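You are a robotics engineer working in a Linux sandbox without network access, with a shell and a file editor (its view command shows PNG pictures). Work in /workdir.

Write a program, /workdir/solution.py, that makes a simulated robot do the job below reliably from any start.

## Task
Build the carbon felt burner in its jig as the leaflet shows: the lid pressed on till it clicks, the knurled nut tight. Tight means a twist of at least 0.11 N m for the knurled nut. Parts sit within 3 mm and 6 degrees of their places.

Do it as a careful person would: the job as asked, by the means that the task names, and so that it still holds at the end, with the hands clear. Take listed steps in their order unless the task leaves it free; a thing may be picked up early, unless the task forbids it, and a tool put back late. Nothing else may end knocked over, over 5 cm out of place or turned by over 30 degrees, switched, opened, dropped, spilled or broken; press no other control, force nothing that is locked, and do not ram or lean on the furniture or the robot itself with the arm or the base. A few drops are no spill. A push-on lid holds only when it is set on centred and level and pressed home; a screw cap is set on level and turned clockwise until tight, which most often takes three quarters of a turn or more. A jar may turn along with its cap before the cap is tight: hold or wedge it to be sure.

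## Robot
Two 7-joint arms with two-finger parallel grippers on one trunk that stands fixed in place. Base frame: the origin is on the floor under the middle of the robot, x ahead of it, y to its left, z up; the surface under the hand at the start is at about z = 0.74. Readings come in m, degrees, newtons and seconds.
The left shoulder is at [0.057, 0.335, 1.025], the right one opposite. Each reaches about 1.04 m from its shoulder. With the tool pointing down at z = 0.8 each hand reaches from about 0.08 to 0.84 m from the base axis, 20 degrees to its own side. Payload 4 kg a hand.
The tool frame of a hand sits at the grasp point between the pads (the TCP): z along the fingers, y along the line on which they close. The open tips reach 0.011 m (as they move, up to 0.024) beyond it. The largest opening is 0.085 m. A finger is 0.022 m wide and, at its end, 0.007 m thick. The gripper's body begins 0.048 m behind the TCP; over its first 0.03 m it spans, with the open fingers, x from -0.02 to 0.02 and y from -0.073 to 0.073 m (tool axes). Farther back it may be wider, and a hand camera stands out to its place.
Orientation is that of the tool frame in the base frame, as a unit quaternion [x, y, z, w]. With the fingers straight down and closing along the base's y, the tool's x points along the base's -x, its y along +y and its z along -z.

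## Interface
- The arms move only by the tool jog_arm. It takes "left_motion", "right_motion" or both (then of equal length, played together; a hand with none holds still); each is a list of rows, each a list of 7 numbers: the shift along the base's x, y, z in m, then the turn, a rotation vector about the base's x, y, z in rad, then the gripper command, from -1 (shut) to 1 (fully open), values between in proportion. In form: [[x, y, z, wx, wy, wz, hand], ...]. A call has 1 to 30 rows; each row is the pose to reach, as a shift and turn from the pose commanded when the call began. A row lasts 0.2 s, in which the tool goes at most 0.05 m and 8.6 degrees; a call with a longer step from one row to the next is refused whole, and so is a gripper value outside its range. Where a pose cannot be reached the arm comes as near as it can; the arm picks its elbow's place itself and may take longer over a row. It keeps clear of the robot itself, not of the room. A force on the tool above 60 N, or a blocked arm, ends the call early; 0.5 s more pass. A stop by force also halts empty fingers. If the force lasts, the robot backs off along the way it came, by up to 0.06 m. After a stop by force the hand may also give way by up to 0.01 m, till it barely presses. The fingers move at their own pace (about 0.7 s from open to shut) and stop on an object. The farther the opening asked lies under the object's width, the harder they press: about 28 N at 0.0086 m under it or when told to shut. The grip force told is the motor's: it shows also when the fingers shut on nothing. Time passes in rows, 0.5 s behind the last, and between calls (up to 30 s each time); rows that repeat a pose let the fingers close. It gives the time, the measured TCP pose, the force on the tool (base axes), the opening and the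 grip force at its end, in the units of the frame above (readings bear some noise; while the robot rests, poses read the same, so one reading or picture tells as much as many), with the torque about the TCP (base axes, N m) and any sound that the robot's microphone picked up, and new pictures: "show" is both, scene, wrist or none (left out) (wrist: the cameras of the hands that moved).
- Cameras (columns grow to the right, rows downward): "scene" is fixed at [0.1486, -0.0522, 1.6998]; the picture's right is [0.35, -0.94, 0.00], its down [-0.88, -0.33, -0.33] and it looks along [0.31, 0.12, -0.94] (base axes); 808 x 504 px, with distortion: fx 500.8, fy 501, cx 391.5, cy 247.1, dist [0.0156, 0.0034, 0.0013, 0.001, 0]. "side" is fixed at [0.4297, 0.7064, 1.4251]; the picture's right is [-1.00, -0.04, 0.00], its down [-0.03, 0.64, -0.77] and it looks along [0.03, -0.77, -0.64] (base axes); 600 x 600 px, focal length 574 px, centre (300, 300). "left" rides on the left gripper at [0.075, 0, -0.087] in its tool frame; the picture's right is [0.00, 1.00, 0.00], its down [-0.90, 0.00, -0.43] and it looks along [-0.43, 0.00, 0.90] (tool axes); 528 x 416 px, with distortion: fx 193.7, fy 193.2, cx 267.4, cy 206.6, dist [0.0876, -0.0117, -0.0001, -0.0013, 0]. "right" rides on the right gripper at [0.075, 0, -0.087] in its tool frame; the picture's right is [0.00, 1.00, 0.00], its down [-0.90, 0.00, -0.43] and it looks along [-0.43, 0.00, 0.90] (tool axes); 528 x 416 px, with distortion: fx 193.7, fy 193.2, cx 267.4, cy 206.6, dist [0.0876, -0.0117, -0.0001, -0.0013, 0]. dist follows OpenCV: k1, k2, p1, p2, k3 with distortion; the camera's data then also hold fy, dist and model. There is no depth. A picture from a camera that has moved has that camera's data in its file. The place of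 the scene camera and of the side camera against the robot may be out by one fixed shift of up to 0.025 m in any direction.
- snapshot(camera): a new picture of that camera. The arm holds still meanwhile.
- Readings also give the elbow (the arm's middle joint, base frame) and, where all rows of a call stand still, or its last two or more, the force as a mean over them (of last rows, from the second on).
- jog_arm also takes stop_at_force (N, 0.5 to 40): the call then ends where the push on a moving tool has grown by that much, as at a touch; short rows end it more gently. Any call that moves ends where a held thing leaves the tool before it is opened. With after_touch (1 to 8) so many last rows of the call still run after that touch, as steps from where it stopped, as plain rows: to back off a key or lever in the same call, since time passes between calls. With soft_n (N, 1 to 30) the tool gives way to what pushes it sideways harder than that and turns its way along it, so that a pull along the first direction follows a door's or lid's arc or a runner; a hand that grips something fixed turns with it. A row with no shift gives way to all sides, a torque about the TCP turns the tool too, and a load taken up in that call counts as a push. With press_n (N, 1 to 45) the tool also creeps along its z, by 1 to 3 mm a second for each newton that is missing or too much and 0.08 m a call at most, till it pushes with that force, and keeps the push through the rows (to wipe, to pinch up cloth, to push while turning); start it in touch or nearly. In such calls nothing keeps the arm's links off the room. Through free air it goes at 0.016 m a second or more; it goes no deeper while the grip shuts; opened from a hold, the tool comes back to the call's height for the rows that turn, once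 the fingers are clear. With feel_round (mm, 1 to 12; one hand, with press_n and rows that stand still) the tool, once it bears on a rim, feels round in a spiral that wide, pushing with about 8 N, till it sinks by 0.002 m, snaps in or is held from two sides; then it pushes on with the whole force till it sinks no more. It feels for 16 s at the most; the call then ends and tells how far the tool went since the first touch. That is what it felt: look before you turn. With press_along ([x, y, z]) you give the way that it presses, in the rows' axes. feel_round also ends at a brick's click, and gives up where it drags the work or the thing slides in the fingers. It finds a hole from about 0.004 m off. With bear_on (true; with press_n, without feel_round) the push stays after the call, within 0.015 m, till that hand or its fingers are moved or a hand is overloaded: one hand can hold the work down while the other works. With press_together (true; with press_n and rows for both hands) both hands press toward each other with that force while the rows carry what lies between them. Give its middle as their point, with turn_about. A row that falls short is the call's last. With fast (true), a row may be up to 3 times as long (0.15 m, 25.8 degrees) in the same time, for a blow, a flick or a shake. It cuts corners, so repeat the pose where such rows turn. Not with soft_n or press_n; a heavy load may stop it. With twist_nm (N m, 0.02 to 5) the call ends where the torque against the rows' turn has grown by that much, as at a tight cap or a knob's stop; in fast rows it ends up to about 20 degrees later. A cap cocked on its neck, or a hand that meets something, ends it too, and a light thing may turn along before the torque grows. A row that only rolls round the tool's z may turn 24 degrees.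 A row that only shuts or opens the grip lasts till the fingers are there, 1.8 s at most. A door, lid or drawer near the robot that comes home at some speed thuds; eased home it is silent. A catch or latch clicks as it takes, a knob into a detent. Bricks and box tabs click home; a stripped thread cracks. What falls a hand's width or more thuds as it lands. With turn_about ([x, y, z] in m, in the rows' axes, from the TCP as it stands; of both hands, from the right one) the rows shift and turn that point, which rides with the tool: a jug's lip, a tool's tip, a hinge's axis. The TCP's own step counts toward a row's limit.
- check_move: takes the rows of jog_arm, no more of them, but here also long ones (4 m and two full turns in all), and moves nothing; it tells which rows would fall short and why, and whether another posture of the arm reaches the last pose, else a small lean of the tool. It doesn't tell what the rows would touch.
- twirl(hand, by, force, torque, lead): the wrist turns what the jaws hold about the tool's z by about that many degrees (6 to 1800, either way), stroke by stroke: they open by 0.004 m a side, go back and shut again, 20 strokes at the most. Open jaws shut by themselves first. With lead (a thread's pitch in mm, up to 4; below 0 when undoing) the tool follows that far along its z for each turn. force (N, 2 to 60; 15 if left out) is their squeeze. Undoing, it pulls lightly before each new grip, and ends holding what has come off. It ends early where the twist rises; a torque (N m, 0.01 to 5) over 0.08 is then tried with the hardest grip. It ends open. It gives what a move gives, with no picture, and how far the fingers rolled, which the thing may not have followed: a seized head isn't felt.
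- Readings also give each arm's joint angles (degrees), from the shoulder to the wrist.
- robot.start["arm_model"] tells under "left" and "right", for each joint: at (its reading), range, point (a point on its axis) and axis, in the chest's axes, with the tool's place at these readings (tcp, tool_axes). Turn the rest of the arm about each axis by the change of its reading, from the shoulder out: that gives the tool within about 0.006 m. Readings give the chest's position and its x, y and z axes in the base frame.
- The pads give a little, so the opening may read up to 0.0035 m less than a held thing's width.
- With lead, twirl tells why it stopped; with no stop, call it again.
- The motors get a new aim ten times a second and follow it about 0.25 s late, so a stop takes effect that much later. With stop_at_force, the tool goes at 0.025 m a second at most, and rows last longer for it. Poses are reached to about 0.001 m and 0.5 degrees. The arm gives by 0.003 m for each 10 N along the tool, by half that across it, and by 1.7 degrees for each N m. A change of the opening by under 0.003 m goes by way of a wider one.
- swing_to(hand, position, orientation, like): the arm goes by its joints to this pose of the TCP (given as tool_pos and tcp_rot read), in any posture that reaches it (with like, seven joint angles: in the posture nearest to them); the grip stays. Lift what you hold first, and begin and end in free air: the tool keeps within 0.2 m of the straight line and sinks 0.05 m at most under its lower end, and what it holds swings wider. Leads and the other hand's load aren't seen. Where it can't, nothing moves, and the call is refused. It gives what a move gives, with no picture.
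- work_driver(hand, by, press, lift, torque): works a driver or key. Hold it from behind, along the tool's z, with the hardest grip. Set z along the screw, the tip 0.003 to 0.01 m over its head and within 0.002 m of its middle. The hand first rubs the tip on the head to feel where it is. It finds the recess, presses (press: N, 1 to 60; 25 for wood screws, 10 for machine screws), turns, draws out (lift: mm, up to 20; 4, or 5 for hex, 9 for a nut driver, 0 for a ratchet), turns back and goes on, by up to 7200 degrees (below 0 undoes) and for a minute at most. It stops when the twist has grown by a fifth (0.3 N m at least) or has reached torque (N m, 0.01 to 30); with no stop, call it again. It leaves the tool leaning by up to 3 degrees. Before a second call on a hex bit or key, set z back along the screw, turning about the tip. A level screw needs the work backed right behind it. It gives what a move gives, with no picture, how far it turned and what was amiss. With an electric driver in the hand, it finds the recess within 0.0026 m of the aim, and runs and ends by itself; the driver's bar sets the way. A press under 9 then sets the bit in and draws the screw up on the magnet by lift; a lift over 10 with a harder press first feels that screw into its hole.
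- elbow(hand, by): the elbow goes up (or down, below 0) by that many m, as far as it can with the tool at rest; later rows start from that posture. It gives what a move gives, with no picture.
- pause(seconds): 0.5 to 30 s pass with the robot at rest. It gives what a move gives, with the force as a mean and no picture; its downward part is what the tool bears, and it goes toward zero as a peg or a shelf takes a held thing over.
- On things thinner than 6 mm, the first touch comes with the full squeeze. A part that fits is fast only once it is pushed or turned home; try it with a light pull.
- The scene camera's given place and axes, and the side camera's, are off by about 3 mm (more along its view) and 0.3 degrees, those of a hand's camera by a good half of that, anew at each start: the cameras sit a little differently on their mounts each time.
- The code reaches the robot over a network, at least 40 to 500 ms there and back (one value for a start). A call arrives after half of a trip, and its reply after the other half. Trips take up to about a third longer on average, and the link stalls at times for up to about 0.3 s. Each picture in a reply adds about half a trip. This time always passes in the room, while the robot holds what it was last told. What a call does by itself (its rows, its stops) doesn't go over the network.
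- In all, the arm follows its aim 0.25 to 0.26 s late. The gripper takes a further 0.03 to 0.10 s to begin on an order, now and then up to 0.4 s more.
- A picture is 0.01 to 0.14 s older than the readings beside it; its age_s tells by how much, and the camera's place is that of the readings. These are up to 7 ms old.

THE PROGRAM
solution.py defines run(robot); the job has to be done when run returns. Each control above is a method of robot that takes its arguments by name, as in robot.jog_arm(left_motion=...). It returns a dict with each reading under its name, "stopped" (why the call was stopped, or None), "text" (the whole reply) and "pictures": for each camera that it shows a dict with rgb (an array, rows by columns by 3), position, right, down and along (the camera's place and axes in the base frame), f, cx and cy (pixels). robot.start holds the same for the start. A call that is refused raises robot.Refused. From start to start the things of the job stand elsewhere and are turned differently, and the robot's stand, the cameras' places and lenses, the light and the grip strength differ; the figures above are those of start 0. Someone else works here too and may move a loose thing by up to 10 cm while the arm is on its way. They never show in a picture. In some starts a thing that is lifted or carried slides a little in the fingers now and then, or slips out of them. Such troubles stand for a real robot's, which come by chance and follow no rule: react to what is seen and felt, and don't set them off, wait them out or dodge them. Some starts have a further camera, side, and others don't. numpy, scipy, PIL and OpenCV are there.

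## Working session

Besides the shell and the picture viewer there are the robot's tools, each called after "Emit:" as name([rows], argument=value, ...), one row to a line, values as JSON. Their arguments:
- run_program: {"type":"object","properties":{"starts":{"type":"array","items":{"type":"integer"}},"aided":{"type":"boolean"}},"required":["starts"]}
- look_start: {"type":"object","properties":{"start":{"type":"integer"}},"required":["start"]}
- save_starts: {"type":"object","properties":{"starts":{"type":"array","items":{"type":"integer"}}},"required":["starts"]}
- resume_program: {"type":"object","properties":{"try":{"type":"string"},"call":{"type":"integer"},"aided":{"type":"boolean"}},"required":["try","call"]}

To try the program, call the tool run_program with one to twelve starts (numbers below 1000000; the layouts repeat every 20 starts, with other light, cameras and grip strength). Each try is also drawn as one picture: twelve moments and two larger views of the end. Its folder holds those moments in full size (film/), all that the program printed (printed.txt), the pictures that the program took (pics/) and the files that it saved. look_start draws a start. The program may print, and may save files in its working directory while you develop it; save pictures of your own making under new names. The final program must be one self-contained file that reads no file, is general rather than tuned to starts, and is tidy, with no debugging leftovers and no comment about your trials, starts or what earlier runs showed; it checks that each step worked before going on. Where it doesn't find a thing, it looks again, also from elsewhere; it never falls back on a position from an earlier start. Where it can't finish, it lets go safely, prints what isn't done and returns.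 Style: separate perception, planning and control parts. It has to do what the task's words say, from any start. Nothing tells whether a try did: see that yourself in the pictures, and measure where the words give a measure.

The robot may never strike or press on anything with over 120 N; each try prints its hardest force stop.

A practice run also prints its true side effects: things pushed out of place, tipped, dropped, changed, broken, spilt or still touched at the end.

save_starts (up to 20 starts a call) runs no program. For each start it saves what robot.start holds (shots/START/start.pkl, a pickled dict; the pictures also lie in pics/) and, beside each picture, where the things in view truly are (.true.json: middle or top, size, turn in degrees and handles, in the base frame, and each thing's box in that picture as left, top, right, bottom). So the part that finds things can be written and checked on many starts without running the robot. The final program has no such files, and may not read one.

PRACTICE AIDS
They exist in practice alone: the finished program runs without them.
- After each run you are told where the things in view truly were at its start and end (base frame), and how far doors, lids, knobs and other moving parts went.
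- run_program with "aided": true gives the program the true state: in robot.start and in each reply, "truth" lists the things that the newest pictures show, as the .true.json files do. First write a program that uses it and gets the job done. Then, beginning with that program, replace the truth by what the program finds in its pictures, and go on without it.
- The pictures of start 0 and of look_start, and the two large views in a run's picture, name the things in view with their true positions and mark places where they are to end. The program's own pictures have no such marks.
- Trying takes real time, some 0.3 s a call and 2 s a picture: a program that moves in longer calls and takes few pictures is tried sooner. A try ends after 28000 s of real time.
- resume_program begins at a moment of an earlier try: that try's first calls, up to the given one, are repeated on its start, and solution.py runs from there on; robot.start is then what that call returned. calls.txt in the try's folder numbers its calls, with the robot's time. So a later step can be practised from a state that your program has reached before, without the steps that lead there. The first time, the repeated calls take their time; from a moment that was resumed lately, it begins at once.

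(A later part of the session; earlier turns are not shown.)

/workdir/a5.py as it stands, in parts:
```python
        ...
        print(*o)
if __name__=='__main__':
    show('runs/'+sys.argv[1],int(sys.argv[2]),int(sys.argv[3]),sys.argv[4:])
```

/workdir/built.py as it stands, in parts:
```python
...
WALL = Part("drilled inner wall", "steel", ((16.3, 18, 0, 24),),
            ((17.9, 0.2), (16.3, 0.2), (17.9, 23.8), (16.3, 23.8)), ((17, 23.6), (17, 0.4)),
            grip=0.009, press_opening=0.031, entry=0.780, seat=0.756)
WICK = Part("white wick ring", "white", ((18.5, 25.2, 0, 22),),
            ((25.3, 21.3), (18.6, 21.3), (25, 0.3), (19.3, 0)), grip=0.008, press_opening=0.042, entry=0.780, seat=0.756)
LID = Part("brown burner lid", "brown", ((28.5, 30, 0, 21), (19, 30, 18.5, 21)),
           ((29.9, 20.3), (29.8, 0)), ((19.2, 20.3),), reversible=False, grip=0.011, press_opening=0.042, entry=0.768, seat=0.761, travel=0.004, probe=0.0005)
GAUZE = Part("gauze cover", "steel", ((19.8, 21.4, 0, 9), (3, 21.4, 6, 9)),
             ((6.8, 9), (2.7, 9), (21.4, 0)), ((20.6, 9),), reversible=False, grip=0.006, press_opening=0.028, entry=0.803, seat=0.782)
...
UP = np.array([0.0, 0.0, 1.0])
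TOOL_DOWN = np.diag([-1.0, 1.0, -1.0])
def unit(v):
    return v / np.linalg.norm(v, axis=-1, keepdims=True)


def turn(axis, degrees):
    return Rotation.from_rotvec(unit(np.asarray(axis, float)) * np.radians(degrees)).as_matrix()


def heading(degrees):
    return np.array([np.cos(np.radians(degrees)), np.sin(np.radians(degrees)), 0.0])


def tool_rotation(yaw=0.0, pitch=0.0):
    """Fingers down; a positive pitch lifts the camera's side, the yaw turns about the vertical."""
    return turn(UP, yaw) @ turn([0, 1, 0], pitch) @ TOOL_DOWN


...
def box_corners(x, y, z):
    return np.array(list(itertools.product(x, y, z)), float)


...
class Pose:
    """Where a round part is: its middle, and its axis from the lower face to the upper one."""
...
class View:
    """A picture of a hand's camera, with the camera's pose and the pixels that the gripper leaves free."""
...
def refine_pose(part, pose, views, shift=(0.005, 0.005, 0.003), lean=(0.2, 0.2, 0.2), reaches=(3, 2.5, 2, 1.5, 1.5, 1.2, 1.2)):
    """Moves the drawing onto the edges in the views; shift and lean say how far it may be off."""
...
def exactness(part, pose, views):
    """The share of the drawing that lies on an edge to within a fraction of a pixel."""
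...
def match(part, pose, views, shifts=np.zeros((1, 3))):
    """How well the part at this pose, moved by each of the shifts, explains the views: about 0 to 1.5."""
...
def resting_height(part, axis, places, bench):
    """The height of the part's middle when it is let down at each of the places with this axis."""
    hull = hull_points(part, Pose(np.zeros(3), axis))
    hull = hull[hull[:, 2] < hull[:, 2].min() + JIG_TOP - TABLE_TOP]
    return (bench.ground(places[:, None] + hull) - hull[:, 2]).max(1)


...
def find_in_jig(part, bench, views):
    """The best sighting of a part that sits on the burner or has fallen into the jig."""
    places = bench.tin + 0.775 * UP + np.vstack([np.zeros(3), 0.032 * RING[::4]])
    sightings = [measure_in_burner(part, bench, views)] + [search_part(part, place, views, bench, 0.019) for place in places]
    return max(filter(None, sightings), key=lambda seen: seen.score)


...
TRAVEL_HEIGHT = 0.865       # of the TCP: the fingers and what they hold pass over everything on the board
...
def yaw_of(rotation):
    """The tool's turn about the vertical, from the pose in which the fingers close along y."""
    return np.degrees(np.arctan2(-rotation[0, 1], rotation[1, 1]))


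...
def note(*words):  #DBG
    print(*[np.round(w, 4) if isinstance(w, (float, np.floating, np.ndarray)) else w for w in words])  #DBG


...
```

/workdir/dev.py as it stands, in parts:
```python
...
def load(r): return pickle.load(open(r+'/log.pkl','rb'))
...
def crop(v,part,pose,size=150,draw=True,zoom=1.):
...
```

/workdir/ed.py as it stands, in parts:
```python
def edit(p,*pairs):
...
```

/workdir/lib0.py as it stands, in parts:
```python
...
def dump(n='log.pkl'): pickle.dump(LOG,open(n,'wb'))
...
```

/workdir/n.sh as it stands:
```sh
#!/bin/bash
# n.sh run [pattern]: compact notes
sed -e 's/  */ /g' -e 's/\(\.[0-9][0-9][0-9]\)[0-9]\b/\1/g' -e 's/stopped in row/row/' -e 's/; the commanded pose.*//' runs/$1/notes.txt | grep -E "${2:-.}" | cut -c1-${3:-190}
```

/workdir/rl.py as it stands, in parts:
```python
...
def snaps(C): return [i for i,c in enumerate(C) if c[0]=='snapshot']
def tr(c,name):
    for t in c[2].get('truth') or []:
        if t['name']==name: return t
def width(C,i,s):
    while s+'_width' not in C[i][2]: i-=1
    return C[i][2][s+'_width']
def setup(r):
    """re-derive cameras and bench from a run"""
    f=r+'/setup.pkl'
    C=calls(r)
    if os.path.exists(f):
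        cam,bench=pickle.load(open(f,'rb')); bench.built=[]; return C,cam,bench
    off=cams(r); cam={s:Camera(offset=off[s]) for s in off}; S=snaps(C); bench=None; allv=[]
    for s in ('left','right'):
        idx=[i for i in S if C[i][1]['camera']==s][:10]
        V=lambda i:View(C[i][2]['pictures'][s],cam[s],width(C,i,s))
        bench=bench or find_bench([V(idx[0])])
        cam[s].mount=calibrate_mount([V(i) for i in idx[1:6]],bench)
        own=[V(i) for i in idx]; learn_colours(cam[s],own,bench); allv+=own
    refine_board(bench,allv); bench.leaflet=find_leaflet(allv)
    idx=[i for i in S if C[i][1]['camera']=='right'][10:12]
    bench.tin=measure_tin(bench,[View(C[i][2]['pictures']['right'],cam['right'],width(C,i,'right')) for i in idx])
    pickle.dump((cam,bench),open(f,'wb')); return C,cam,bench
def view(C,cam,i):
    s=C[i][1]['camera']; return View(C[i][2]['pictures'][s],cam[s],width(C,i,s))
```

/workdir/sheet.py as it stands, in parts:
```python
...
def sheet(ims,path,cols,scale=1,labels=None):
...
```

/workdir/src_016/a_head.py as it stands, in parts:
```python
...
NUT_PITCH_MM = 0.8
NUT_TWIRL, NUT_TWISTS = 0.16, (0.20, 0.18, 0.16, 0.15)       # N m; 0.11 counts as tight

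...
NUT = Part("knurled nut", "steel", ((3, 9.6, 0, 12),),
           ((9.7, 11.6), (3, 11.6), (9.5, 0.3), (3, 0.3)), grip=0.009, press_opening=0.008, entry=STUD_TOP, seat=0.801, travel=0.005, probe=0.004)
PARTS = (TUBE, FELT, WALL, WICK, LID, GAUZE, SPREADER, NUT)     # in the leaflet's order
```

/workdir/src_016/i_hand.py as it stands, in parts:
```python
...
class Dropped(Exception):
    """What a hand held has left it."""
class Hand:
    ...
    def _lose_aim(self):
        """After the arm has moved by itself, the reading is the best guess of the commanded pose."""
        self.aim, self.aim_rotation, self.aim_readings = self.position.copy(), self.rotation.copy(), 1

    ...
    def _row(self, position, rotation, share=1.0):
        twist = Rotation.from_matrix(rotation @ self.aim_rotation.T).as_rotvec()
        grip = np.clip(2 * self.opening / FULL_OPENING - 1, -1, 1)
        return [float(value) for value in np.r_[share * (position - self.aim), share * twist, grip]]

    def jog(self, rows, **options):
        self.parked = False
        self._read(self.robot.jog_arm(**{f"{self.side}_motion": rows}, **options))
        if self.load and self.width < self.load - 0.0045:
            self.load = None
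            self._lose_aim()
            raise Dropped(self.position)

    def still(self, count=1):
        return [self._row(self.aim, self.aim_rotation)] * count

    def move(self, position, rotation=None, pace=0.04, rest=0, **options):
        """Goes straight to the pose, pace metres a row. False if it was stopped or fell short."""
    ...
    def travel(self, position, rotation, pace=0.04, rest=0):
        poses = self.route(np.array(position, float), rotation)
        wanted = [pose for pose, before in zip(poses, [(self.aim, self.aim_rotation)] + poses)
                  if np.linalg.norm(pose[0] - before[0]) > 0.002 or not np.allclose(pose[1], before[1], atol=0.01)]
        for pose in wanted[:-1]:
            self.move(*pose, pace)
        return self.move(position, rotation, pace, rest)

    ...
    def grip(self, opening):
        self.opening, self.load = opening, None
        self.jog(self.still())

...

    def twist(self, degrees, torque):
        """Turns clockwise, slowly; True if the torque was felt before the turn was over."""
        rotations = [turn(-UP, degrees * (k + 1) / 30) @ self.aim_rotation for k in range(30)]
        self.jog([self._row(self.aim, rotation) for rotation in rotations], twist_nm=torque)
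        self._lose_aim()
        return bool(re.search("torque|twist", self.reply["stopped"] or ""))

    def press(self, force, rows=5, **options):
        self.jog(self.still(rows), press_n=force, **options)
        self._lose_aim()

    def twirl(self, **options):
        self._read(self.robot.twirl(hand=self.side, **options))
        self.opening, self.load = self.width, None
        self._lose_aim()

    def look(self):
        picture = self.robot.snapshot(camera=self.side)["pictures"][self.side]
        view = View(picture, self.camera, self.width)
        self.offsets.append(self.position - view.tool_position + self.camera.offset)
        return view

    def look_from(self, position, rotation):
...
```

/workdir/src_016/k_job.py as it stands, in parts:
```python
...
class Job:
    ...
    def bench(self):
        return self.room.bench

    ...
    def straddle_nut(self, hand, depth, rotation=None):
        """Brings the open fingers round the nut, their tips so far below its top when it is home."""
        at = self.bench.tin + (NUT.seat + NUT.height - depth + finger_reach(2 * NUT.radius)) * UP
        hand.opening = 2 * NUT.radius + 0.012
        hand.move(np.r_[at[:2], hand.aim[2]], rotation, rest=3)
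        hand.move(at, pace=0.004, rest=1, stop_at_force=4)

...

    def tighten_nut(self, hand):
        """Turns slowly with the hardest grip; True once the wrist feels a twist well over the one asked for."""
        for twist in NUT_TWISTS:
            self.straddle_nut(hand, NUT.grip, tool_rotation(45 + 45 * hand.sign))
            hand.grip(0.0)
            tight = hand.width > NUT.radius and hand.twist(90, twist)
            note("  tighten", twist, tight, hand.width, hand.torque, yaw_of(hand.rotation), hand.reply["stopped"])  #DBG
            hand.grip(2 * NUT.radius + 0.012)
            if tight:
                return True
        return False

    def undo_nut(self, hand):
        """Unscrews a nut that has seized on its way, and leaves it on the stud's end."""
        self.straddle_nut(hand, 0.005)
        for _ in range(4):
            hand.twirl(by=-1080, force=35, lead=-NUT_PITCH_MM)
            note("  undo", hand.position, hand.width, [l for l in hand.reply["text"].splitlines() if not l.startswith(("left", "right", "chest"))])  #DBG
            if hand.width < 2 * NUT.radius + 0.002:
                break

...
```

```bash
cd /workdir && python3 - <<'E'
from ed import edit
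edit('a_head.py',("NUT_TWIRL, NUT_TWISTS = 0.16, (0.20, 0.18, 0.16, 0.15)       # N m; 0.11 counts as tight",
 "NUT_TWIRL, NUT_TWISTS = 0.16, (0.17, 0.17, 0.15, 0.135, 0.125)      # N m, with a margin over the 0.11 asked for"))
edit('i_hand.py',(("    def twist(self, degrees, torque):","    def press("),'''    def twist(self, degrees, torque):
        """Turns clockwise, slowly, till the turn is over or the torque is felt."""
        rotations = [turn(-UP, degrees * (k + 1) / 30) @ self.aim_rotation for k in range(30)]
        self.jog([self._row(self.aim, rotation) for rotation in rotations], twist_nm=torque)
        self._lose_aim()

    def wind_up(self, torque):
        """Edges on clockwise, and gives the torque that is borne at rest as soon as it reaches this one."""
        borne = 0.0
        for _ in range(9):
            self.move(self.aim, turn(-UP, 0.7) @ self.aim_rotation)
            readings = [self.torque[2]]
            while len(readings) < 5 and np.mean(readings) > torque - 0.04:
                self.jog(self.still())
                readings.append(self.torque[2])
            borne = np.mean(readings)
            note("  wind", yaw_of(self.rotation), np.array(readings))  #DBG
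            if borne >= torque:
                break
        return borne

'''))
edit('k_job.py',(("    def tighten_nut(","    def undo_nut("),'''    def tighten_nut(self, hand):
        """Turns slowly with the hardest grip; True once the nut bears a twist well over the one asked for."""
        for twist in NUT_TWISTS:
            self.straddle_nut(hand, NUT.grip, tool_rotation(45 + 45 * hand.sign))
            hand.grip(0.0)
            hand.twist(45, twist + 0.02)
            tight = hand.wind_up(twist) >= twist and hand.width > NUT.radius
            note("  tighten", twist, tight, hand.width, hand.torque, yaw_of(hand.rotation), hand.reply[hand.side + "_grasp_force"])  #DBG
            hand.grip(2 * NUT.radius + 0.012)
            if tight:
                return True
        return False

'''))
E
cat > x_drop.py <<'E'

_carry = Job.carry; _done = set()
def _faulty(self, hand, part, grasp):
    if part in _done: return _carry(self, hand, part, grasp)
    _done.add(part)
    rng = np.random.default_rng(int(abs(self.bench.tin[0]) * 1e7) + PARTS.index(part))
    start, end = np.r_[hand.aim[:2], TRAVEL_HEIGHT], self.bench.tin + TRAVEL_HEIGHT * UP
    short = rng.choice([0.0, 0.004, 0.012, 0.025, 0.04, 0.06, 0.5])
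    if rng.random() < 0.3: return _carry(self, hand, part, grasp)
    hand.move(hand.aim + 0.02 * UP, pace=0.006)
    hand.travel(end + unit(start - end) * min(short, np.linalg.norm(start - end)), TOOL_DOWN, pace=0.025)
    w = hand.opening; hand.grip(grasp.opening); hand.grip(w); hand.look()
    note('INJECT', part.name, short, [(t['centre'], t['tilt']) for t in hand.reply.get('truth') or [] if t['name'] == part.name])
    raise Dropped(hand.position)
Job.carry = _faulty
E
python3 mk.py x_drop.py
```

```text
(no output)
```

Emit:
run_program(starts=[78,79,83,86], aided=true)

```text
start 78: the program ran to its end; ended at 2854 s after 1604 calls; force stops 0; side effects: none; picture: runs/020_start78/film.png
truly, at the start (base frame, m): brass core tube middle [0.501, 0.006, 0.768], turned 18.0 degrees; carbon felt coil middle [0.467, 0.3, 0.752], turned 148.0 degrees; drilled inner wall middle [0.378, 0.177, 0.764], turned -86.0 degrees; white wick ring middle [0.292, 0.189, 0.763], turned -166.0 degrees; gauze cover middle [0.271, 0.068, 0.756], turned -145.0 degrees; brass flame spreader middle [0.393, -0.037, 0.757], turned -156.0 degrees; brown burner lid middle [0.453, -0.137, 0.762], turned 121.0 degrees; knurled nut middle [0.57, 0.13, 0.746], turned 177.0 degrees; burner tin middle [0.425, 0.05, 0.78], turned -90.0 degrees; felt burner leaflet middle [0.742, -0.014, 0.873], turned -90.0 degrees; felt burner project board middle [0.395, 0.05, 0.752], turned -90.0 degrees; red lead middle [0.534, 0.51, 0.743]; red plug middle [0.652, 0.48, 0.746], turned -90.0 degrees; red plug middle [0.652, 0.54, 0.746], turned -90.0 degrees; yellow match box middle [0.845, -0.325, 0.748], turned -75.0 degrees
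truly, at the end (base frame, m): brass core tube middle [0.425, 0.049, 0.772], turned 13.0 degrees; carbon felt coil middle [0.426, 0.049, 0.768], turned 84.0 degrees; drilled inner wall middle [0.425, 0.049, 0.768], turned 166.0 degrees; white wick ring middle [0.425, 0.049, 0.767], turned 76.0 degrees; gauze cover middle [0.495, 0.17, 0.756], turned -34.0 degrees; brass flame spreader middle [0.393, -0.037, 0.757], turned -156.0 degrees; brown burner lid middle [0.425, 0.05, 0.771], turned 43.0 degrees; knurled nut middle [0.57, 0.13, 0.746], turned 177.0 degrees; red lead middle [0.534, 0.51, 0.743]; red plug middle [0.652, 0.48, 0.746], turned -90.0 degrees
cpu 681 MB 294 Stopped because the gauze cover would not go home. Not built in: gauze cover, brass flame spreader, knurled nut

start 79: the program ran to its end; ended at 710 s after 331 calls; force stops 0; side effects: none; picture: runs/020_start79/film.png
truly, at the start (base frame, m): brass core tube middle [0.312, 0.085, 0.768], turned -161.0 degrees; carbon felt coil middle [0.38, -0.021, 0.764], turned 73.0 degrees; drilled inner wall middle [0.491, 0.186, 0.764], turned -88.0 degrees; white wick ring middle [0.501, 0.256, 0.763], turned -133.0 degrees; gauze cover middle [0.451, -0.219, 0.744], turned -175.0 degrees; brass flame spreader middle [0.354, -0.199, 0.745], turned -16.0 degrees; brown burner lid middle [0.506, -0.083, 0.762], turned -152.0 degrees; knurled nut middle [0.492, 0.055, 0.758], turned -70.0 degrees; felt burner leaflet middle [0.673, 0.141, 0.873], turned -93.0 degrees; burner tin middle [0.425, 0.05, 0.78], turned -90.0 degrees; felt burner project board middle [0.395, 0.05, 0.752], turned -90.0 degrees; red lead middle [0.534, 0.51, 0.743]; red plug middle [0.652,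 0.48, 0.746], turned -90.0 degrees
truly, at the end (base frame, m): brass core tube middle [0.425, 0.05, 0.772], turned -159.0 degrees; carbon felt coil middle [0.425, 0.051, 0.768], turned 162.0 degrees; drilled inner wall middle [0.428, 0.057, 0.785], turned -123.0 degrees; white wick ring middle [0.501, 0.256, 0.763], turned -133.0 degrees; gauze cover middle [0.451, -0.219, 0.744], turned -175.0 degrees; brass flame spreader middle [0.354, -0.199, 0.745], turned -16.0 degrees; brown burner lid middle [0.506, -0.083, 0.762], turned -152.0 degrees; knurled nut middle [0.492, 0.055, 0.758], turned -70.0 degrees; red lead middle [0.534, 0.51, 0.743]; red plug middle [0.652, 0.48, 0.746], turned -90.0 degrees
cpu 169 MB 284 Stopped because the drilled inner wall was not found. Not built in: drilled inner wall, white wick ring, brown burner lid, gauze cover, brass flame spreader, knurled nut

start 83: the program ran to its end; ended at 1685 s after 1081 calls; force stops 0; side effects: none; picture: runs/020_start83/film.png
truly, at the start (base frame, m): brass core tube middle [0.279, 0.217, 0.768], turned -107.0 degrees; carbon felt coil middle [0.512, 0.084, 0.764], turned -175.0 degrees; drilled inner wall middle [0.291, 0.131, 0.764], turned 81.0 degrees; white wick ring middle [0.501, 0.225, 0.763], turned -40.0 degrees; gauze cover middle [0.388, 0.137, 0.756], turned -20.0 degrees; brass flame spreader middle [0.447, -0.142, 0.757], turned 118.0 degrees; brown burner lid middle [0.307, -0.055, 0.762], turned -158.0 degrees; knurled nut middle [0.384, 0.188, 0.758], turned -96.0 degrees; burner tin middle [0.425, 0.05, 0.78], turned -90.0 degrees; felt burner project board middle [0.395, 0.05, 0.752], turned -90.0 degrees; felt burner leaflet middle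 [0.7, 0.005, 0.873], turned -101.0 degrees; red lead middle [0.534, 0.51, 0.743]; red plug middle [0.652, 0.48, 0.746], turned -90.0 degrees; red plug middle [0.652, 0.54, 0.746], turned -90.0 degrees; grey lead middle [0.534, 0.65, 0.742]; grey plug middle [0.651, 0.62, 0.745], turned -90.0 degrees
truly, at the end (base frame, m): brass core tube middle [0.425, 0.05, 0.772], turned -168.0 degrees; carbon felt coil middle [0.425, 0.05, 0.768], turned 164.0 degrees; drilled inner wall middle [0.425, 0.05, 0.768], turned 80.0 degrees; white wick ring middle [0.425, 0.05, 0.767], turned -53.0 degrees; gauze cover middle [0.425, 0.05, 0.787], turned -130.0 degrees; brass flame spreader middle [0.425, 0.05, 0.796], turned 94.0 degrees; brown burner lid middle [0.425, 0.05, 0.771], turned 161.0 degrees; knurled nut middle [0.425, 0.05, 0.807], turned -141.0 degrees; red lead middle [0.534, 0.51, 0.743]
cpu 231 MB 280 1078   BUILT knurled nut [0.425 0.05  0.   ] 1677.5

start 86: the program ran to its end; ended at 864 s after 538 calls; force stops 0; side effects: none; picture: runs/020_start86/film.png
truly, at the start (base frame, m): brass core tube middle [0.341, 0.072, 0.756], turned 69.0 degrees; carbon felt coil middle [0.447, 0.316, 0.752], turned -175.0 degrees; drilled inner wall middle [0.47, 0.136, 0.764], turned -145.0 degrees; white wick ring middle [0.399, 0.053, 0.763], turned -56.0 degrees; gauze cover middle [0.521, -0.252, 0.744], turned -79.0 degrees; brass flame spreader middle [0.65, -0.144, 0.745], turned -62.0 degrees; brown burner lid middle [0.497, 0.208, 0.762], turned 8.0 degrees; knurled nut middle [0.502, -0.017, 0.758], turned 140.0 degrees; burner tin middle [0.525, 0.05, 0.78], turned -90.0 degrees; felt burner project board middle [0.495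, 0.05, 0.752], turned -90.0 degrees; red lead middle [0.634, 0.51, 0.743]; felt burner leaflet middle [0.806, -0.008, 0.873], turned -85.0 degrees; red plug middle [0.752, 0.48, 0.746], turned -90.0 degrees; grey lead middle [0.634, 0.65, 0.742]
truly, at the end (base frame, m): brass core tube middle [0.526, 0.05, 0.772], turned 83.0 degrees; carbon felt coil middle [0.525, 0.049, 0.768], turned -169.0 degrees; drilled inner wall middle [0.526, 0.05, 0.768], turned 122.0 degrees; white wick ring middle [0.525, 0.05, 0.767], turned -56.0 degrees; gauze cover middle [0.521, -0.252, 0.744], turned -79.0 degrees; brass flame spreader middle [0.65, -0.144, 0.745], turned -62.0 degrees; brown burner lid middle [0.525, 0.05, 0.771], turned -81.0 degrees; knurled nut middle [0.502, -0.017, 0.758], turned 140.0 degrees; red lead middle [0.634, 0.51, 0.743]
cpu 204 MB 294 Stopped because there is no way to take hold of the gauze cover. Not built in: gauze cover, brass flame spreader, knurled nut
```

```bash
cd /workdir; for s in 78 79 83 86; do echo == $s; ./n.sh 020_start$s 'INJECT|SLID|STUCK|FAIL|jig|BUILT|tighten|wind|set down' 130 | sed 's/\(BUILT [a-z ]*\).*/\1/; s/\(set down\).*/\1/' | head -44 | tr '\n' ';' | sed 's/; */; /g'; echo; done
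```

```text
== 78
 95 BUILT brass core tube ; 134 BUILT carbon felt coil ; 156 INJECT drilled inner wall 0.06 [([0.404, 0.12, 0.764], 0)]; 200 BUILT drilled inner wall ; 236 INJECT white wick ring 0.004 [([0.421, 0.056, 0.784], 31)]; 261 jig white wick ring [0.419 0.058 0.787] [-0.156 0.269 0.950] 0.9; 270 PICK FAILED [0.411 0.062 0.809] [0.411 0.064 0.805] [-1.1 0.1 -0.4]; 317 jig white wick ring [0.423 0.052 0.778] [0. 0. 1.] 0.86; 326 PICK FAILED [0.424 0.052 0.804] [0.423 0.052 0.802] [0.4 0.6 0.3]; 373 jig white wick ring [0.420 0.057 0.790] [-0.222 0.452 0.863] 0.85; 382 PICK FAILED [0.417 0.065 0.811] [0.416 0.066 0.809 ] [ 0.7 -1.4 -0.7]; 430 jig white wick ring [0.425 0.052 0.779] [0. 0. 1.] 0.78; 439 PICK FAILED [0.425 0.051 0.804] [0.425 0.052 0.803] [ 0.7 -0.2 0.1]; 486 jig white wick ring [0.423 0.053 0.777] [0. 0. 1.] 0.89; 495 PICK FAILED [0.423 0.053 0.802] [0.423 0.053 0.801] [-0.6 -0.5 0.5]; 542 jig white wick ring [0.424 0.052 0.780] [0. 0. 1.] 0.8; 551 PICK FAILED [0.424 0.053 0.805] [0.424 0.052 0.805 ] [0.1 0.9 0.3]; 598 jig white wick ring [0.421 0.058 0.790] [-0.236 0.433 0.869] 0.79; 607 PICK FAILED [0.416 0.065 0.809 ] [0.416 0.066 0.809] [ 0.6 0.7 -0.4]; 655 jig white wick ring [0.425 0.058 0.785] [-0.022 0.508 0.860] 0.84; 669 set down; 712 BUILT white wick ring ; 736 INJECT brown burner lid 0.012 [([0.425, 0.042, 0.777], 25)]; 764 jig brown burner lid [0.423 0.041 0.777] [ 0.038 -0.452 0.890] 1.07; 778 set down; 813 BUILT brown burner lid ; 835 INJECT gauze cover 0.004 [([0.35, 0.036, 0.756], 180)]; 874 set down; 925 set down; 976 set down; 1026 set down; 1077 set down; 1128 set down; 1179 set down; 1230 set down; 1281 set down; 1332 set down; 1383 set down; 1434 set down; 1497 set down; 1548 set down; 1599 set down; 
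== 79
 78 INJECT brass core tube 0.06 [([0.368, 0.067, 0.768], 0)]; 122 BUILT brass core tube ; 163 BUILT carbon felt coil ; 187 INJECT drilled inner wall 0.004 [([0.428, 0.057, 0.785], 28)]; 237 jig drilled inner wall [0.425 0.057 0.789] [0.021 0.302 0.953 ] 0.58; 328 jig drilled inner wall [0.426 0.053 0.788] [0.062 0.032 0.997] 0.51; 
== 83
 78 INJECT brass core tube 0.04 [([0.401, 0.048, 0.773], 90)]; 103 jig brass core tube [0.4 0.048 0.772] [ 0.028 -0.999 0. ] 0.98; 117 set down; 158 BUILT brass core tube ; 180 INJECT carbon felt coil 0.04 [([0.489, 0.067, 0.768], 90)]; 220 set down; 261 BUILT carbon felt coil ; 300 BUILT drilled inner wall ; 322 INJECT white wick ring 0.025 [([0.449, 0.067, 0.783], 38)]; 355 jig white wick ring [0.449 0.067 0.784] [0.574 0.370 0.729] 0.94; 369 set down; 410 BUILT white wick ring ; 434 INJECT brown burner lid 0.06 [([0.371, 0.002, 0.767], 9)]; 476 set down; 511 BUILT brown burner lid ; 533 INJECT gauze cover 0.012 [([0.422, 0.059, 0.798], 37)]; 566 jig gauze cover [0.421 0.058 0.797] [-0.155 0.569 0.807] 0.93; 580 set down; 613 BUILT gauze cover ; 651 INJECT brass flame spreader 0.0 [([0.426, 0.05, 0.796], 0)]; 679 jig brass flame spreader [0.425 0.05 0.794] [0. 0. 1.] 1.3; 701 BUILT brass flame spreader ; 749 wind 61.692 [0.09]; 753 wind 60.768 [0.16 0.12 0.12 0.07]; 757 wind 60.257 [0.2 0.12 0.08 0.08]; 760 wind 59.333 [0.2 0.09 0.07]; 762 wind 58.921 [0.16 0.1 ]; 766 wind 57.998 [0.22 0.13 0.08 0.04]; 770 wind 57.486 [0.24 0.14 0.07 0.05]; 773 wind 56.461 [0.16 0.11 0.09]; 775 wind 56.205 [0.14 0.1 ]; 775 tighten 0.17 False 0.019 [-0.02 0.03 0.1 ] 56.205 22.4; 781 wind 89.027 [0.03]; 785 wind 88.379 [0.18 0.1 0.12 0.07]; 788 wind 87.407 [0.21 0.12 0.05]; 792 wind 86.921 [0.24 0.12 0.1 0.06]; 796 wind 86.435 [0.19 0.1 0.11 0.06];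 799 wind 85.379 [0.19 0.1 0.04]; 803 wind 84.809 [0.2 0.13 0.1 0.07]; 806 wind 84.0 [0.16 0.11 0.05]; 808 wind 83.676 [0.17 0.08]; 808 tighten 0.17 False 0.019 [0. 0.02 0.08] 83.676 23.1; 814 wind 89.351 [0.1]; 818 wind 88.379 [0.2 0.13 0.06 0.04]; 
== 86
 78 INJECT brass core tube 0.012 [([0.513, 0.052, 0.772], 0)]; 103 jig brass core tube [0.512 0.051 0.770] [-0. 0. 1.] 1.35; 117 set down; 158 BUILT brass core tube ; 179 INJECT carbon felt coil 0.5 [([0.446, 0.316, 0.752], 0)]; 223 BUILT carbon felt coil ; 245 INJECT drilled inner wall 0.0 [([0.525, 0.05, 0.768], 0)]; 295 jig drilled inner wall [0.524 0.050 0.767] [0. 0. 1.] 0.96; 326 BUILT drilled inner wall ; 348 INJECT white wick ring 0.06 [([0.463, 0.052, 0.768], 12)]; 387 set down; 428 BUILT white wick ring ; 450 INJECT brown burner lid 0.04 [([0.522, 0.097, 0.775], 29)]; 489 set down; 524 BUILT brown burner lid ; 
```

```bash
cd /workdir && ./n.sh 020_start86 'gauze' 150; echo; ./n.sh 018_start66 'gauze|PICK|grasp.*tilt [1-9]' 150; echo; ./n.sh 020_start78 . 170 | awk '$1>=835 && $1<=980'; grep -h "close gauze" runs/01[568]_*/notes.txt | sed 's/.*\] //' | sort -n | tr '\n' ' '
```

```text
 54 survey gauze cover [ 0.521 -0.251 0.744] 0 1.2
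 84 search gauze cover [ 0.520 -0.252 0.744] 0 1.08
251 search gauze cover [0.775 0.207 0.761] 90 1.07
354 search gauze cover [ 0.520 -0.252 0.744] 0 0.96
456 search gauze cover [0.841 0.239 0.761 ] 86 1.02
529 close gauze cover [0.770 0.196 0.761] [-0.100 0.990 -0.096] 1.04
535 close gauze cover [0.770 0.195 0.761] [-0.069 0.997 -0. ] 1.02
Stopped because there is no way to take hold of the gauze cover. Not built in: gauze cover, brass flame spreader, knurled nut

 54 survey gauze cover [ 0.520 -0.252 0.744] 0 1.16
255 close gauze cover [ 0.521 -0.251 0.744 ] [0. 0. 1.] 1.27
264 PICK FAILED [ 0.521 -0.251 0.765] [ 0.521 -0.251 0.765] [-0.1 0.1 -0.3]
273 close gauze cover [ 0.532 -0.257 0.761] [ 0.968 0.250 -0. ] 0.13
280 search gauze cover [0.731 0.217 0.760] 75 1.14
287 close gauze cover [0.732 0.206 0.762] [-0.252 0.963 0.094] 0.29
306 search gauze cover [ 0.597 -0.258 0.744] 0 1.03
313 close gauze cover [ 0.598 -0.257 0.744] [0. 0. 1.] 1.21
336 BUILT gauze cover [0.524 0.049 0. ] 495.0

835 INJECT gauze cover 0.004 [([0.35, 0.036, 0.756], 180)]
835 DROPPED [0.421 0.051 0.864]
841 search brass flame spreader [ 0.392 -0.037 0.756] 0 1.41
841 search gauze cover [0.349 0.035 0.755] 0 1.2
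841 search knurled nut [0.568 0.128 0.745] 0 1.05
848 close gauze cover [0.350 0.035 0.756] [ 0. -0. -1.] 1.23
860 close gauze cover [0.350 0.035 0.756] [ 0. 0. -1.] 1.2
862 grasp left yaw 0 tilt 45 cost 12.18 held [0.01 0. 0.020] [0.707 0. 0.707] asked 0 (np.float64(7.950000000000001), np.int64(51))
868 closed 0.042 [-0.3 -0.2 -0.1] 38.2
874 set down at [ 0.438 0.166 -0.219] [0.2 0.4 0.5] 0.042
884 close gauze cover [0.451 0.169 0.773] [ 0.519 0.854 -0. ] 0.27
891 search brass flame spreader [ 0.392 -0.037 0.756] 0 1.41
891 search gauze cover [0.441 0.147 0.756] 0 1.29
891 search knurled nut [0.568 0.129 0.745] 0 1.1
898 close gauze cover [0.441 0.148 0.756] [ 0. -0. -1.] 1.22
910 close gauze cover [0.441 0.148 0.756] [ 0. 0. -1.] 1.22
913 grasp left yaw 10 tilt 53 cost 12.06 held [-0.01 0. 0.020] [-0.809 0. 0.587] asked 1 (np.float64(7.8), np.int64(-42))
919 closed 0.043 [-0.4 0.8 -0.6] 38.2
925 set down at [-0.738 0.888 -0.175] [ 0.4 -0.2 2.1] 0.043
935 close gauze cover [0.471 0.178 0.772] [-0.857 0.509 -0.069] 0.35
942 search brass flame spreader [ 0.392 -0.037 0.756] 0 1.41
942 search gauze cover [0.492 0.178 0.756] 0 1.14
942 search knurled nut [0.568 0.129 0.745] 0 1.1
949 close gauze cover [0.493 0.178 0.756 ] [ 0.037 0.001 -0.999] 1.18
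961 close gauze cover [0.493 0.178 0.756 ] [ 0. 0. -1.] 1.22
964 grasp left yaw 30 tilt 53 cost 12.06 held [-0.01 0. 0.020] [-0.809 0. 0.587] asked 1 (np.float64(7.8), np.int64(-42))
970 closed 0.042 [0.6 0.1 0.3] 38.3
976 set down at [0.661 0.288 0.724] [0. 0.2 1.7] 0.042
0.13 0.29 0.8 0.85 0.97 1.0 1.11 1.13 1.15 1.15 1.2 1.21 1.23 1.24 1.24 1.25 1.25 1.25 1.26 1.26 1.27 1.28 1.29 1.3 1.3 1.32 1.33 1.33 1.33 1.35 
```

```bash
cd /workdir && cat > a7.py <<'E'
from rl import *
out=[]
C,cam,b=setup('runs/020_start86'); S=snaps(C)
for i in [i for i in S if 524<i<536][:2]:
    v=view(C,cam,i); out.append(crop(v,GAUZE,Pose(np.array([.770,.195,.761]),unit(np.array([-.07,1,0]))),240,True,2.5))
for r,lo,hi,part in (('020_start78',245,262,WICK),('020_start79',222,238,WALL)):
    C,cam,b=setup('runs/'+r); S=snaps(C)
    for i in [i for i in S if lo<i<hi][-5:]:
        v=view(C,cam,i); out.append(crop(v,LID,Pose(b.tin+.78*UP),240,False,1.))
sheet(out,'v/a.png',6,1)
E
OMP_NUM_THREADS=1 python3 a7.py
```

```text
(no output)
```

View /workdir/v/a.png

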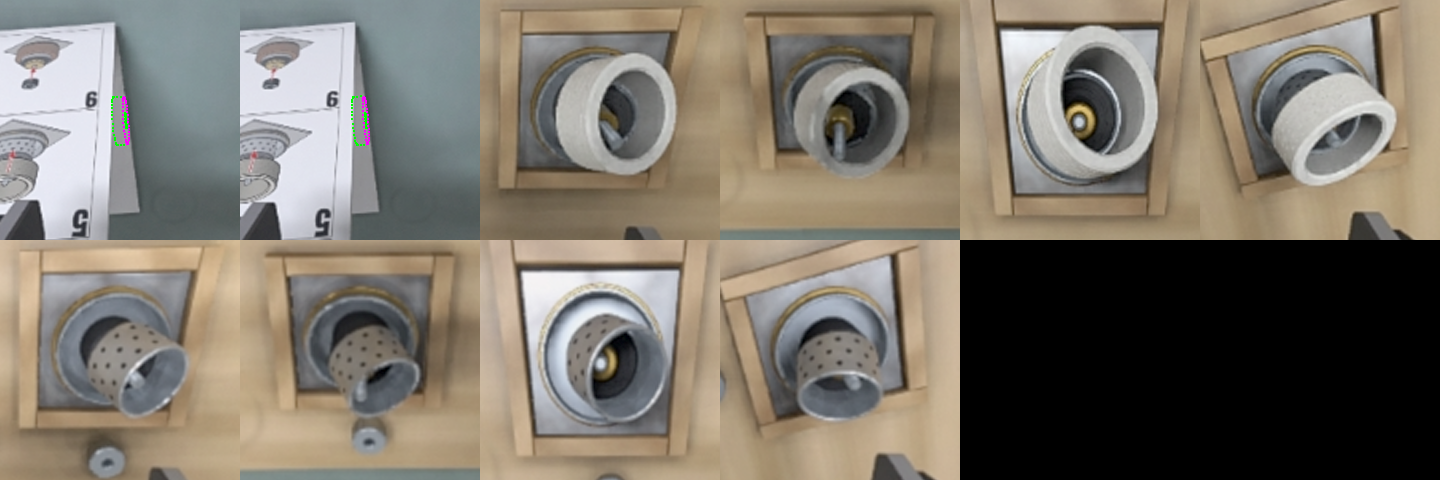

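```bash
cd /workdir && cat > t5.py <<'E'
"""in-jig search on recorded cases"""
from rl import *
import re
from multiprocessing import Pool
cv2.setNumThreads(1)
if not os.path.exists('jigcases.pkl') or 'new' in sys.argv:
    cases=[]
    for r in sorted(glob.glob('runs/02*_start*')):
        if not os.path.exists(r+'/notes.txt') or ' jig ' not in open(r+'/notes.txt').read(): continue
        C,cam,b=setup(r); S=snaps(C)
        for l in open(r+'/notes.txt'):
            m=re.match(r'\s*(\d+)\s+jig (.*?) \[',l)
            if m:
                n=int(m.group(1)); idx=[i for i in S if i<n][-5:]; k=[p.name for p in PARTS].index(m.group(2))
                t=[tr(C[i],m.group(2)) for i in idx]; t=[x for x in t if x]
                cases.append((r[5:],n,k,[(C[i][2]['pictures'][C[i][1]['camera']],cam[C[i][1]['camera']],width(C,i,C[i][1]['camera'])) for i in idx],b,t[-1] if t else None))
    pickle.dump(cases,open('jigcases.pkl','wb'))
cases=pickle.load(open('jigcases.pkl','rb'))
def f(c):
    r,n,k,vs,b,t=c; b=replace(b,built=list(PARTS[:k])); vs=[View(*v) for v in vs]; t0=time.time(); p=PARTS[k]
    s=find_in_jig(p,b,vs)
    o='%s %4d %s %2ds score %.2f ex %.2f tilt %3d'%(r,n,p.name[-6:],time.time()-t0,s.score,exactness(p,s.pose,vs),s.pose.tilt)
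    if t: o+='/%3d err %s'%(t['tilt'],np.round((s.pose.centre-t['centre'])*1e3))
    if 'neg' in sys.argv and k<7 and t and np.linalg.norm((np.array(t['centre'])-b.tin)[:2])>0.02:
        s2=find_in_jig(PARTS[k+1],b,vs); o+=' | absent next: %.2f ex %.2f'%(s2.score,exactness(PARTS[k+1],s2.pose,vs))
    return o,crop(vs[0],p,s.pose,160,True,1.2)
if __name__=='__main__':
    sel=[c for c in cases if not(c[0]=='020_start78' and c[1] in(317,430,486,598))]
    with Pool(2) as P: R=P.map(f,sel,1)
    print('\n'.join(o for o,_ in R)); sheet([i for _,i in R],'v/a.png',7,1)
E
OMP_NUM_THREADS=1 python3 t5.py
```

```text
020_start78  261 k ring 20s score 0.91 ex 0.24 tilt   0/ 31 err [ 2. -2. -4.]
020_start78  373 k ring 21s score 0.78 ex 0.25 tilt  30/ 37 err [-3.  1.  7.]
020_start78  542 k ring 19s score 0.78 ex 0.23 tilt   0/ 36 err [ 1. -4. -3.]
020_start78  655 k ring 20s score 0.83 ex 0.32 tilt  30/ 37 err [0. 1. 2.]
020_start78  764 er lid 22s score 1.21 ex 0.57 tilt  26/ 25 err [-1. -0.  0.]
020_start79  237 r wall 19s score 0.58 ex 0.24 tilt  17/ 28 err [-3. -0.  5.]
020_start79  328 r wall 18s score 0.53 ex 0.22 tilt  17/ 28 err [-3. -0.  5.]
020_start83  103 e tube 19s score 0.98 ex 0.47 tilt  89/ 90 err [-1.  0. -0.]
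020_start83  355 k ring 19s score 0.94 ex 0.35 tilt  43/ 38 err [-0.  0.  2.]
020_start83  566  cover 25s score 0.93 ex 0.61 tilt  36/ 37 err [-0. -0. -0.]
020_start83  679 reader 27s score 1.30 ex 0.63 tilt   0/  0 err [-1. -0. -2.]
020_start86  103 e tube 20s score 1.35 ex 0.69 tilt   0/  0 err [-0. -0. -1.]
020_start86  295 r wall 17s score 0.96 ex 0.73 tilt   0/  0 err [-0.  0. -1.]
```

```bash
cd /workdir && cat > t6.py <<'E'
from t5 import *
out=[]
for c in cases:
    r,n,k,vs,b,t=c
    if (r[4:],n) not in (('start78',261),('start78',373),('start78',655),('start79',237),('start83',355)): continue
    b=replace(b,built=list(PARTS[:k])); vs=[View(*v) for v in vs]; p=PARTS[k]
    g=np.arange(-.002,.0021,.001); sh=box_corners(g,g,g)
    G=[]
    for yaw in range(0,360,5):
        po=Pose(np.array(t['centre']),turn(heading(yaw),t['tilt'])@UP); m=match(p,po,vs,sh); G.append((m.max(),yaw,Pose(po.centre+sh[m.argmax()],po.axis)))
    m,yaw,po=max(G,key=lambda x:x[0]); po2=refine_pose(p,po,vs)
    print(r,n,'grid %.2f'%m,yaw,(po.centre-t['centre'])*1e3,'refined %.2f ex %.2f'%(match(p,po2,vs)[0],exactness(p,po2,vs)),(po2.centre-t['centre'])*1e3,int(po2.tilt),'rest',(resting_height(p,po2.axis,po2.centre[None],b)[0]-po2.centre[2])*1e3)
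    out+=[crop(v,p,po2,200,True,1.1) for v in vs[:3]]
sheet(out,'v/a.png',6,1)
E
OMP_NUM_THREADS=1 python3 t6.py
```

```text
020_start78 261 grid 1.24 210 [ 0. -1.  1.] refined 1.25 ex 0.73 [ 0.53 -0.54 -0.62] 31 rest 15.589689258115659
020_start78 373 grid 1.21 195 [ 0. -1.  1.] refined 1.23 ex 0.68 [ 0.51 -0.62 -0.67] 37 rest 19.646810017702965
020_start78 655 grid 1.22 180 [ 0. -1.  0.] refined 1.22 ex 0.66 [ 0.21 -0.73 -0.59] 37 rest 19.467964178749074
020_start79 237 grid 0.98 150 [ 0.  0. -2.] refined 0.98 ex 0.69 [-0.03 -0.29 -0.7 ] 27 rest 13.899315989551075
020_start83 355 grid 1.17 135 [0. 0. 0.] refined 1.18 ex 0.65 [ 0.26 -0.16 -0.68] 37 rest 5.381208721282449
```

View /workdir/v/a.png

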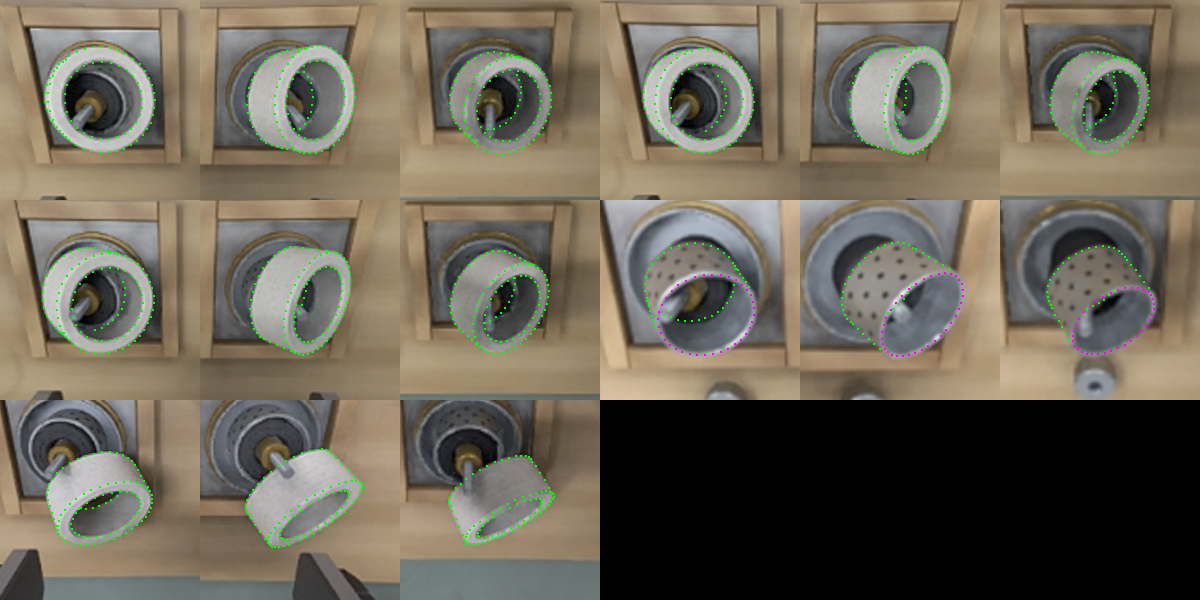

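```bash
cd /workdir && cat > t7.py <<'E'
from rl import *
import re
from multiprocessing import Pool
cv2.setNumThreads(1)
def f(r):
    C,cam,b=setup(r); S=snaps(C); out=[]; prev=None
    for l in open(r+'/notes.txt'):
        m=re.match(r'\s*(\d+)\s+close (.*?) \[(.*?)\] \[(.*?)\] (\S+)',l)
        if m:
            n=int(m.group(1)); p=[p for p in PARTS if p.name==m.group(2)][0]; po=Pose(np.array(m.group(3).split(),float),unit(np.array(m.group(4).split(),float)))
            idx=[i for i in S if i<n][-(5 if prev==p.name else 2):]; vs=[view(C,cam,i) for i in idx]
            t=[x for x in (tr(C[i],p.name) for i in idx) if x]; e=np.linalg.norm(po.centre-t[-1]['centre'])*1e3 if t else 999
            if float(m.group(5))>.6: out.append((r[5:],n,p.name[-6:],float(m.group(5)),round(exactness(p,po,vs),2),round(e,1),int(po.tilt),t[-1]['tilt'] if t else -1,len(vs)))
        prev=m.group(2) if m else None
    return out
with Pool(2) as P: R=sum(P.map(f,[r for r in sorted(glob.glob('runs/01[568]_*'))+['runs/020_start86','runs/020_start83']],1),[])
for n in sorted({x[2] for x in R}):
    G=[x for x in R if x[2]==n and x[5]<3]; print(n,len(G),'score',np.sort([x[3] for x in G])[[0,1,2,len(G)//2]],'exact',np.sort([x[4] for x in G])[[0,1,2,len(G)//2]])
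for x in R:
    if x[5]>=3 or x[4]<.5 or min(abs(x[6]-x[7]),abs(180-x[6]-x[7]))>6: print(*x)
E
OMP_NUM_THREADS=1 python3 t7.py
```

```text
 cover 30 score [0.8  0.85 0.97 1.25] exact [0.59 0.6  0.64 0.81]
e tube 26 score [1.07 1.09 1.11 1.38] exact [0.49 0.52 0.54 0.72]
ed nut 30 score [0.9  0.91 0.95 1.28] exact [0.34 0.45 0.45 0.68]
er lid 32 score [1.21 1.24 1.3  1.44] exact [0.58 0.59 0.6  0.64]
k ring 30 score [1.13 1.18 1.29 1.41] exact [0.58 0.66 0.68 0.83]
r wall 30 score [1.   1.06 1.07 1.23] exact [0.63 0.64 0.66 0.73]
reader 23 score [1.09 1.28 1.38 1.41] exact [0.56 0.6  0.65 0.74]
t coil 26 score [1.23 1.28 1.36 1.42] exact [0.5  0.55 0.69 0.81]
015_start0 409 ed nut 0.9 0.28 4.0 0 46 2
015_start0 421 ed nut 0.96 0.34 1.1 45 46 5
015_start10 425 ed nut 0.95 0.49 1.3 90 90 5
016_start61 438 ed nut 0.9 0.45 0.8 90 90 2
016_start61 450 ed nut 0.96 0.45 1.1 90 90 5
016_start69 62 e tube 1.09 0.64 1.7 75 90 2
016_start69 73 e tube 1.07 0.49 0.6 90 90 5
016_start72 445 ed nut 0.91 0.47 1.2 90 90 5
020_start86 261 r wall 0.71 0.31 299.4 88 0 2
020_start86 273 r wall 0.68 0.26 300.9 0 0 5
020_start86 529  cover 1.04 0.49 513.8 95 0 2
020_start86 535  cover 1.02 0.31 512.8 90 0 5
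```

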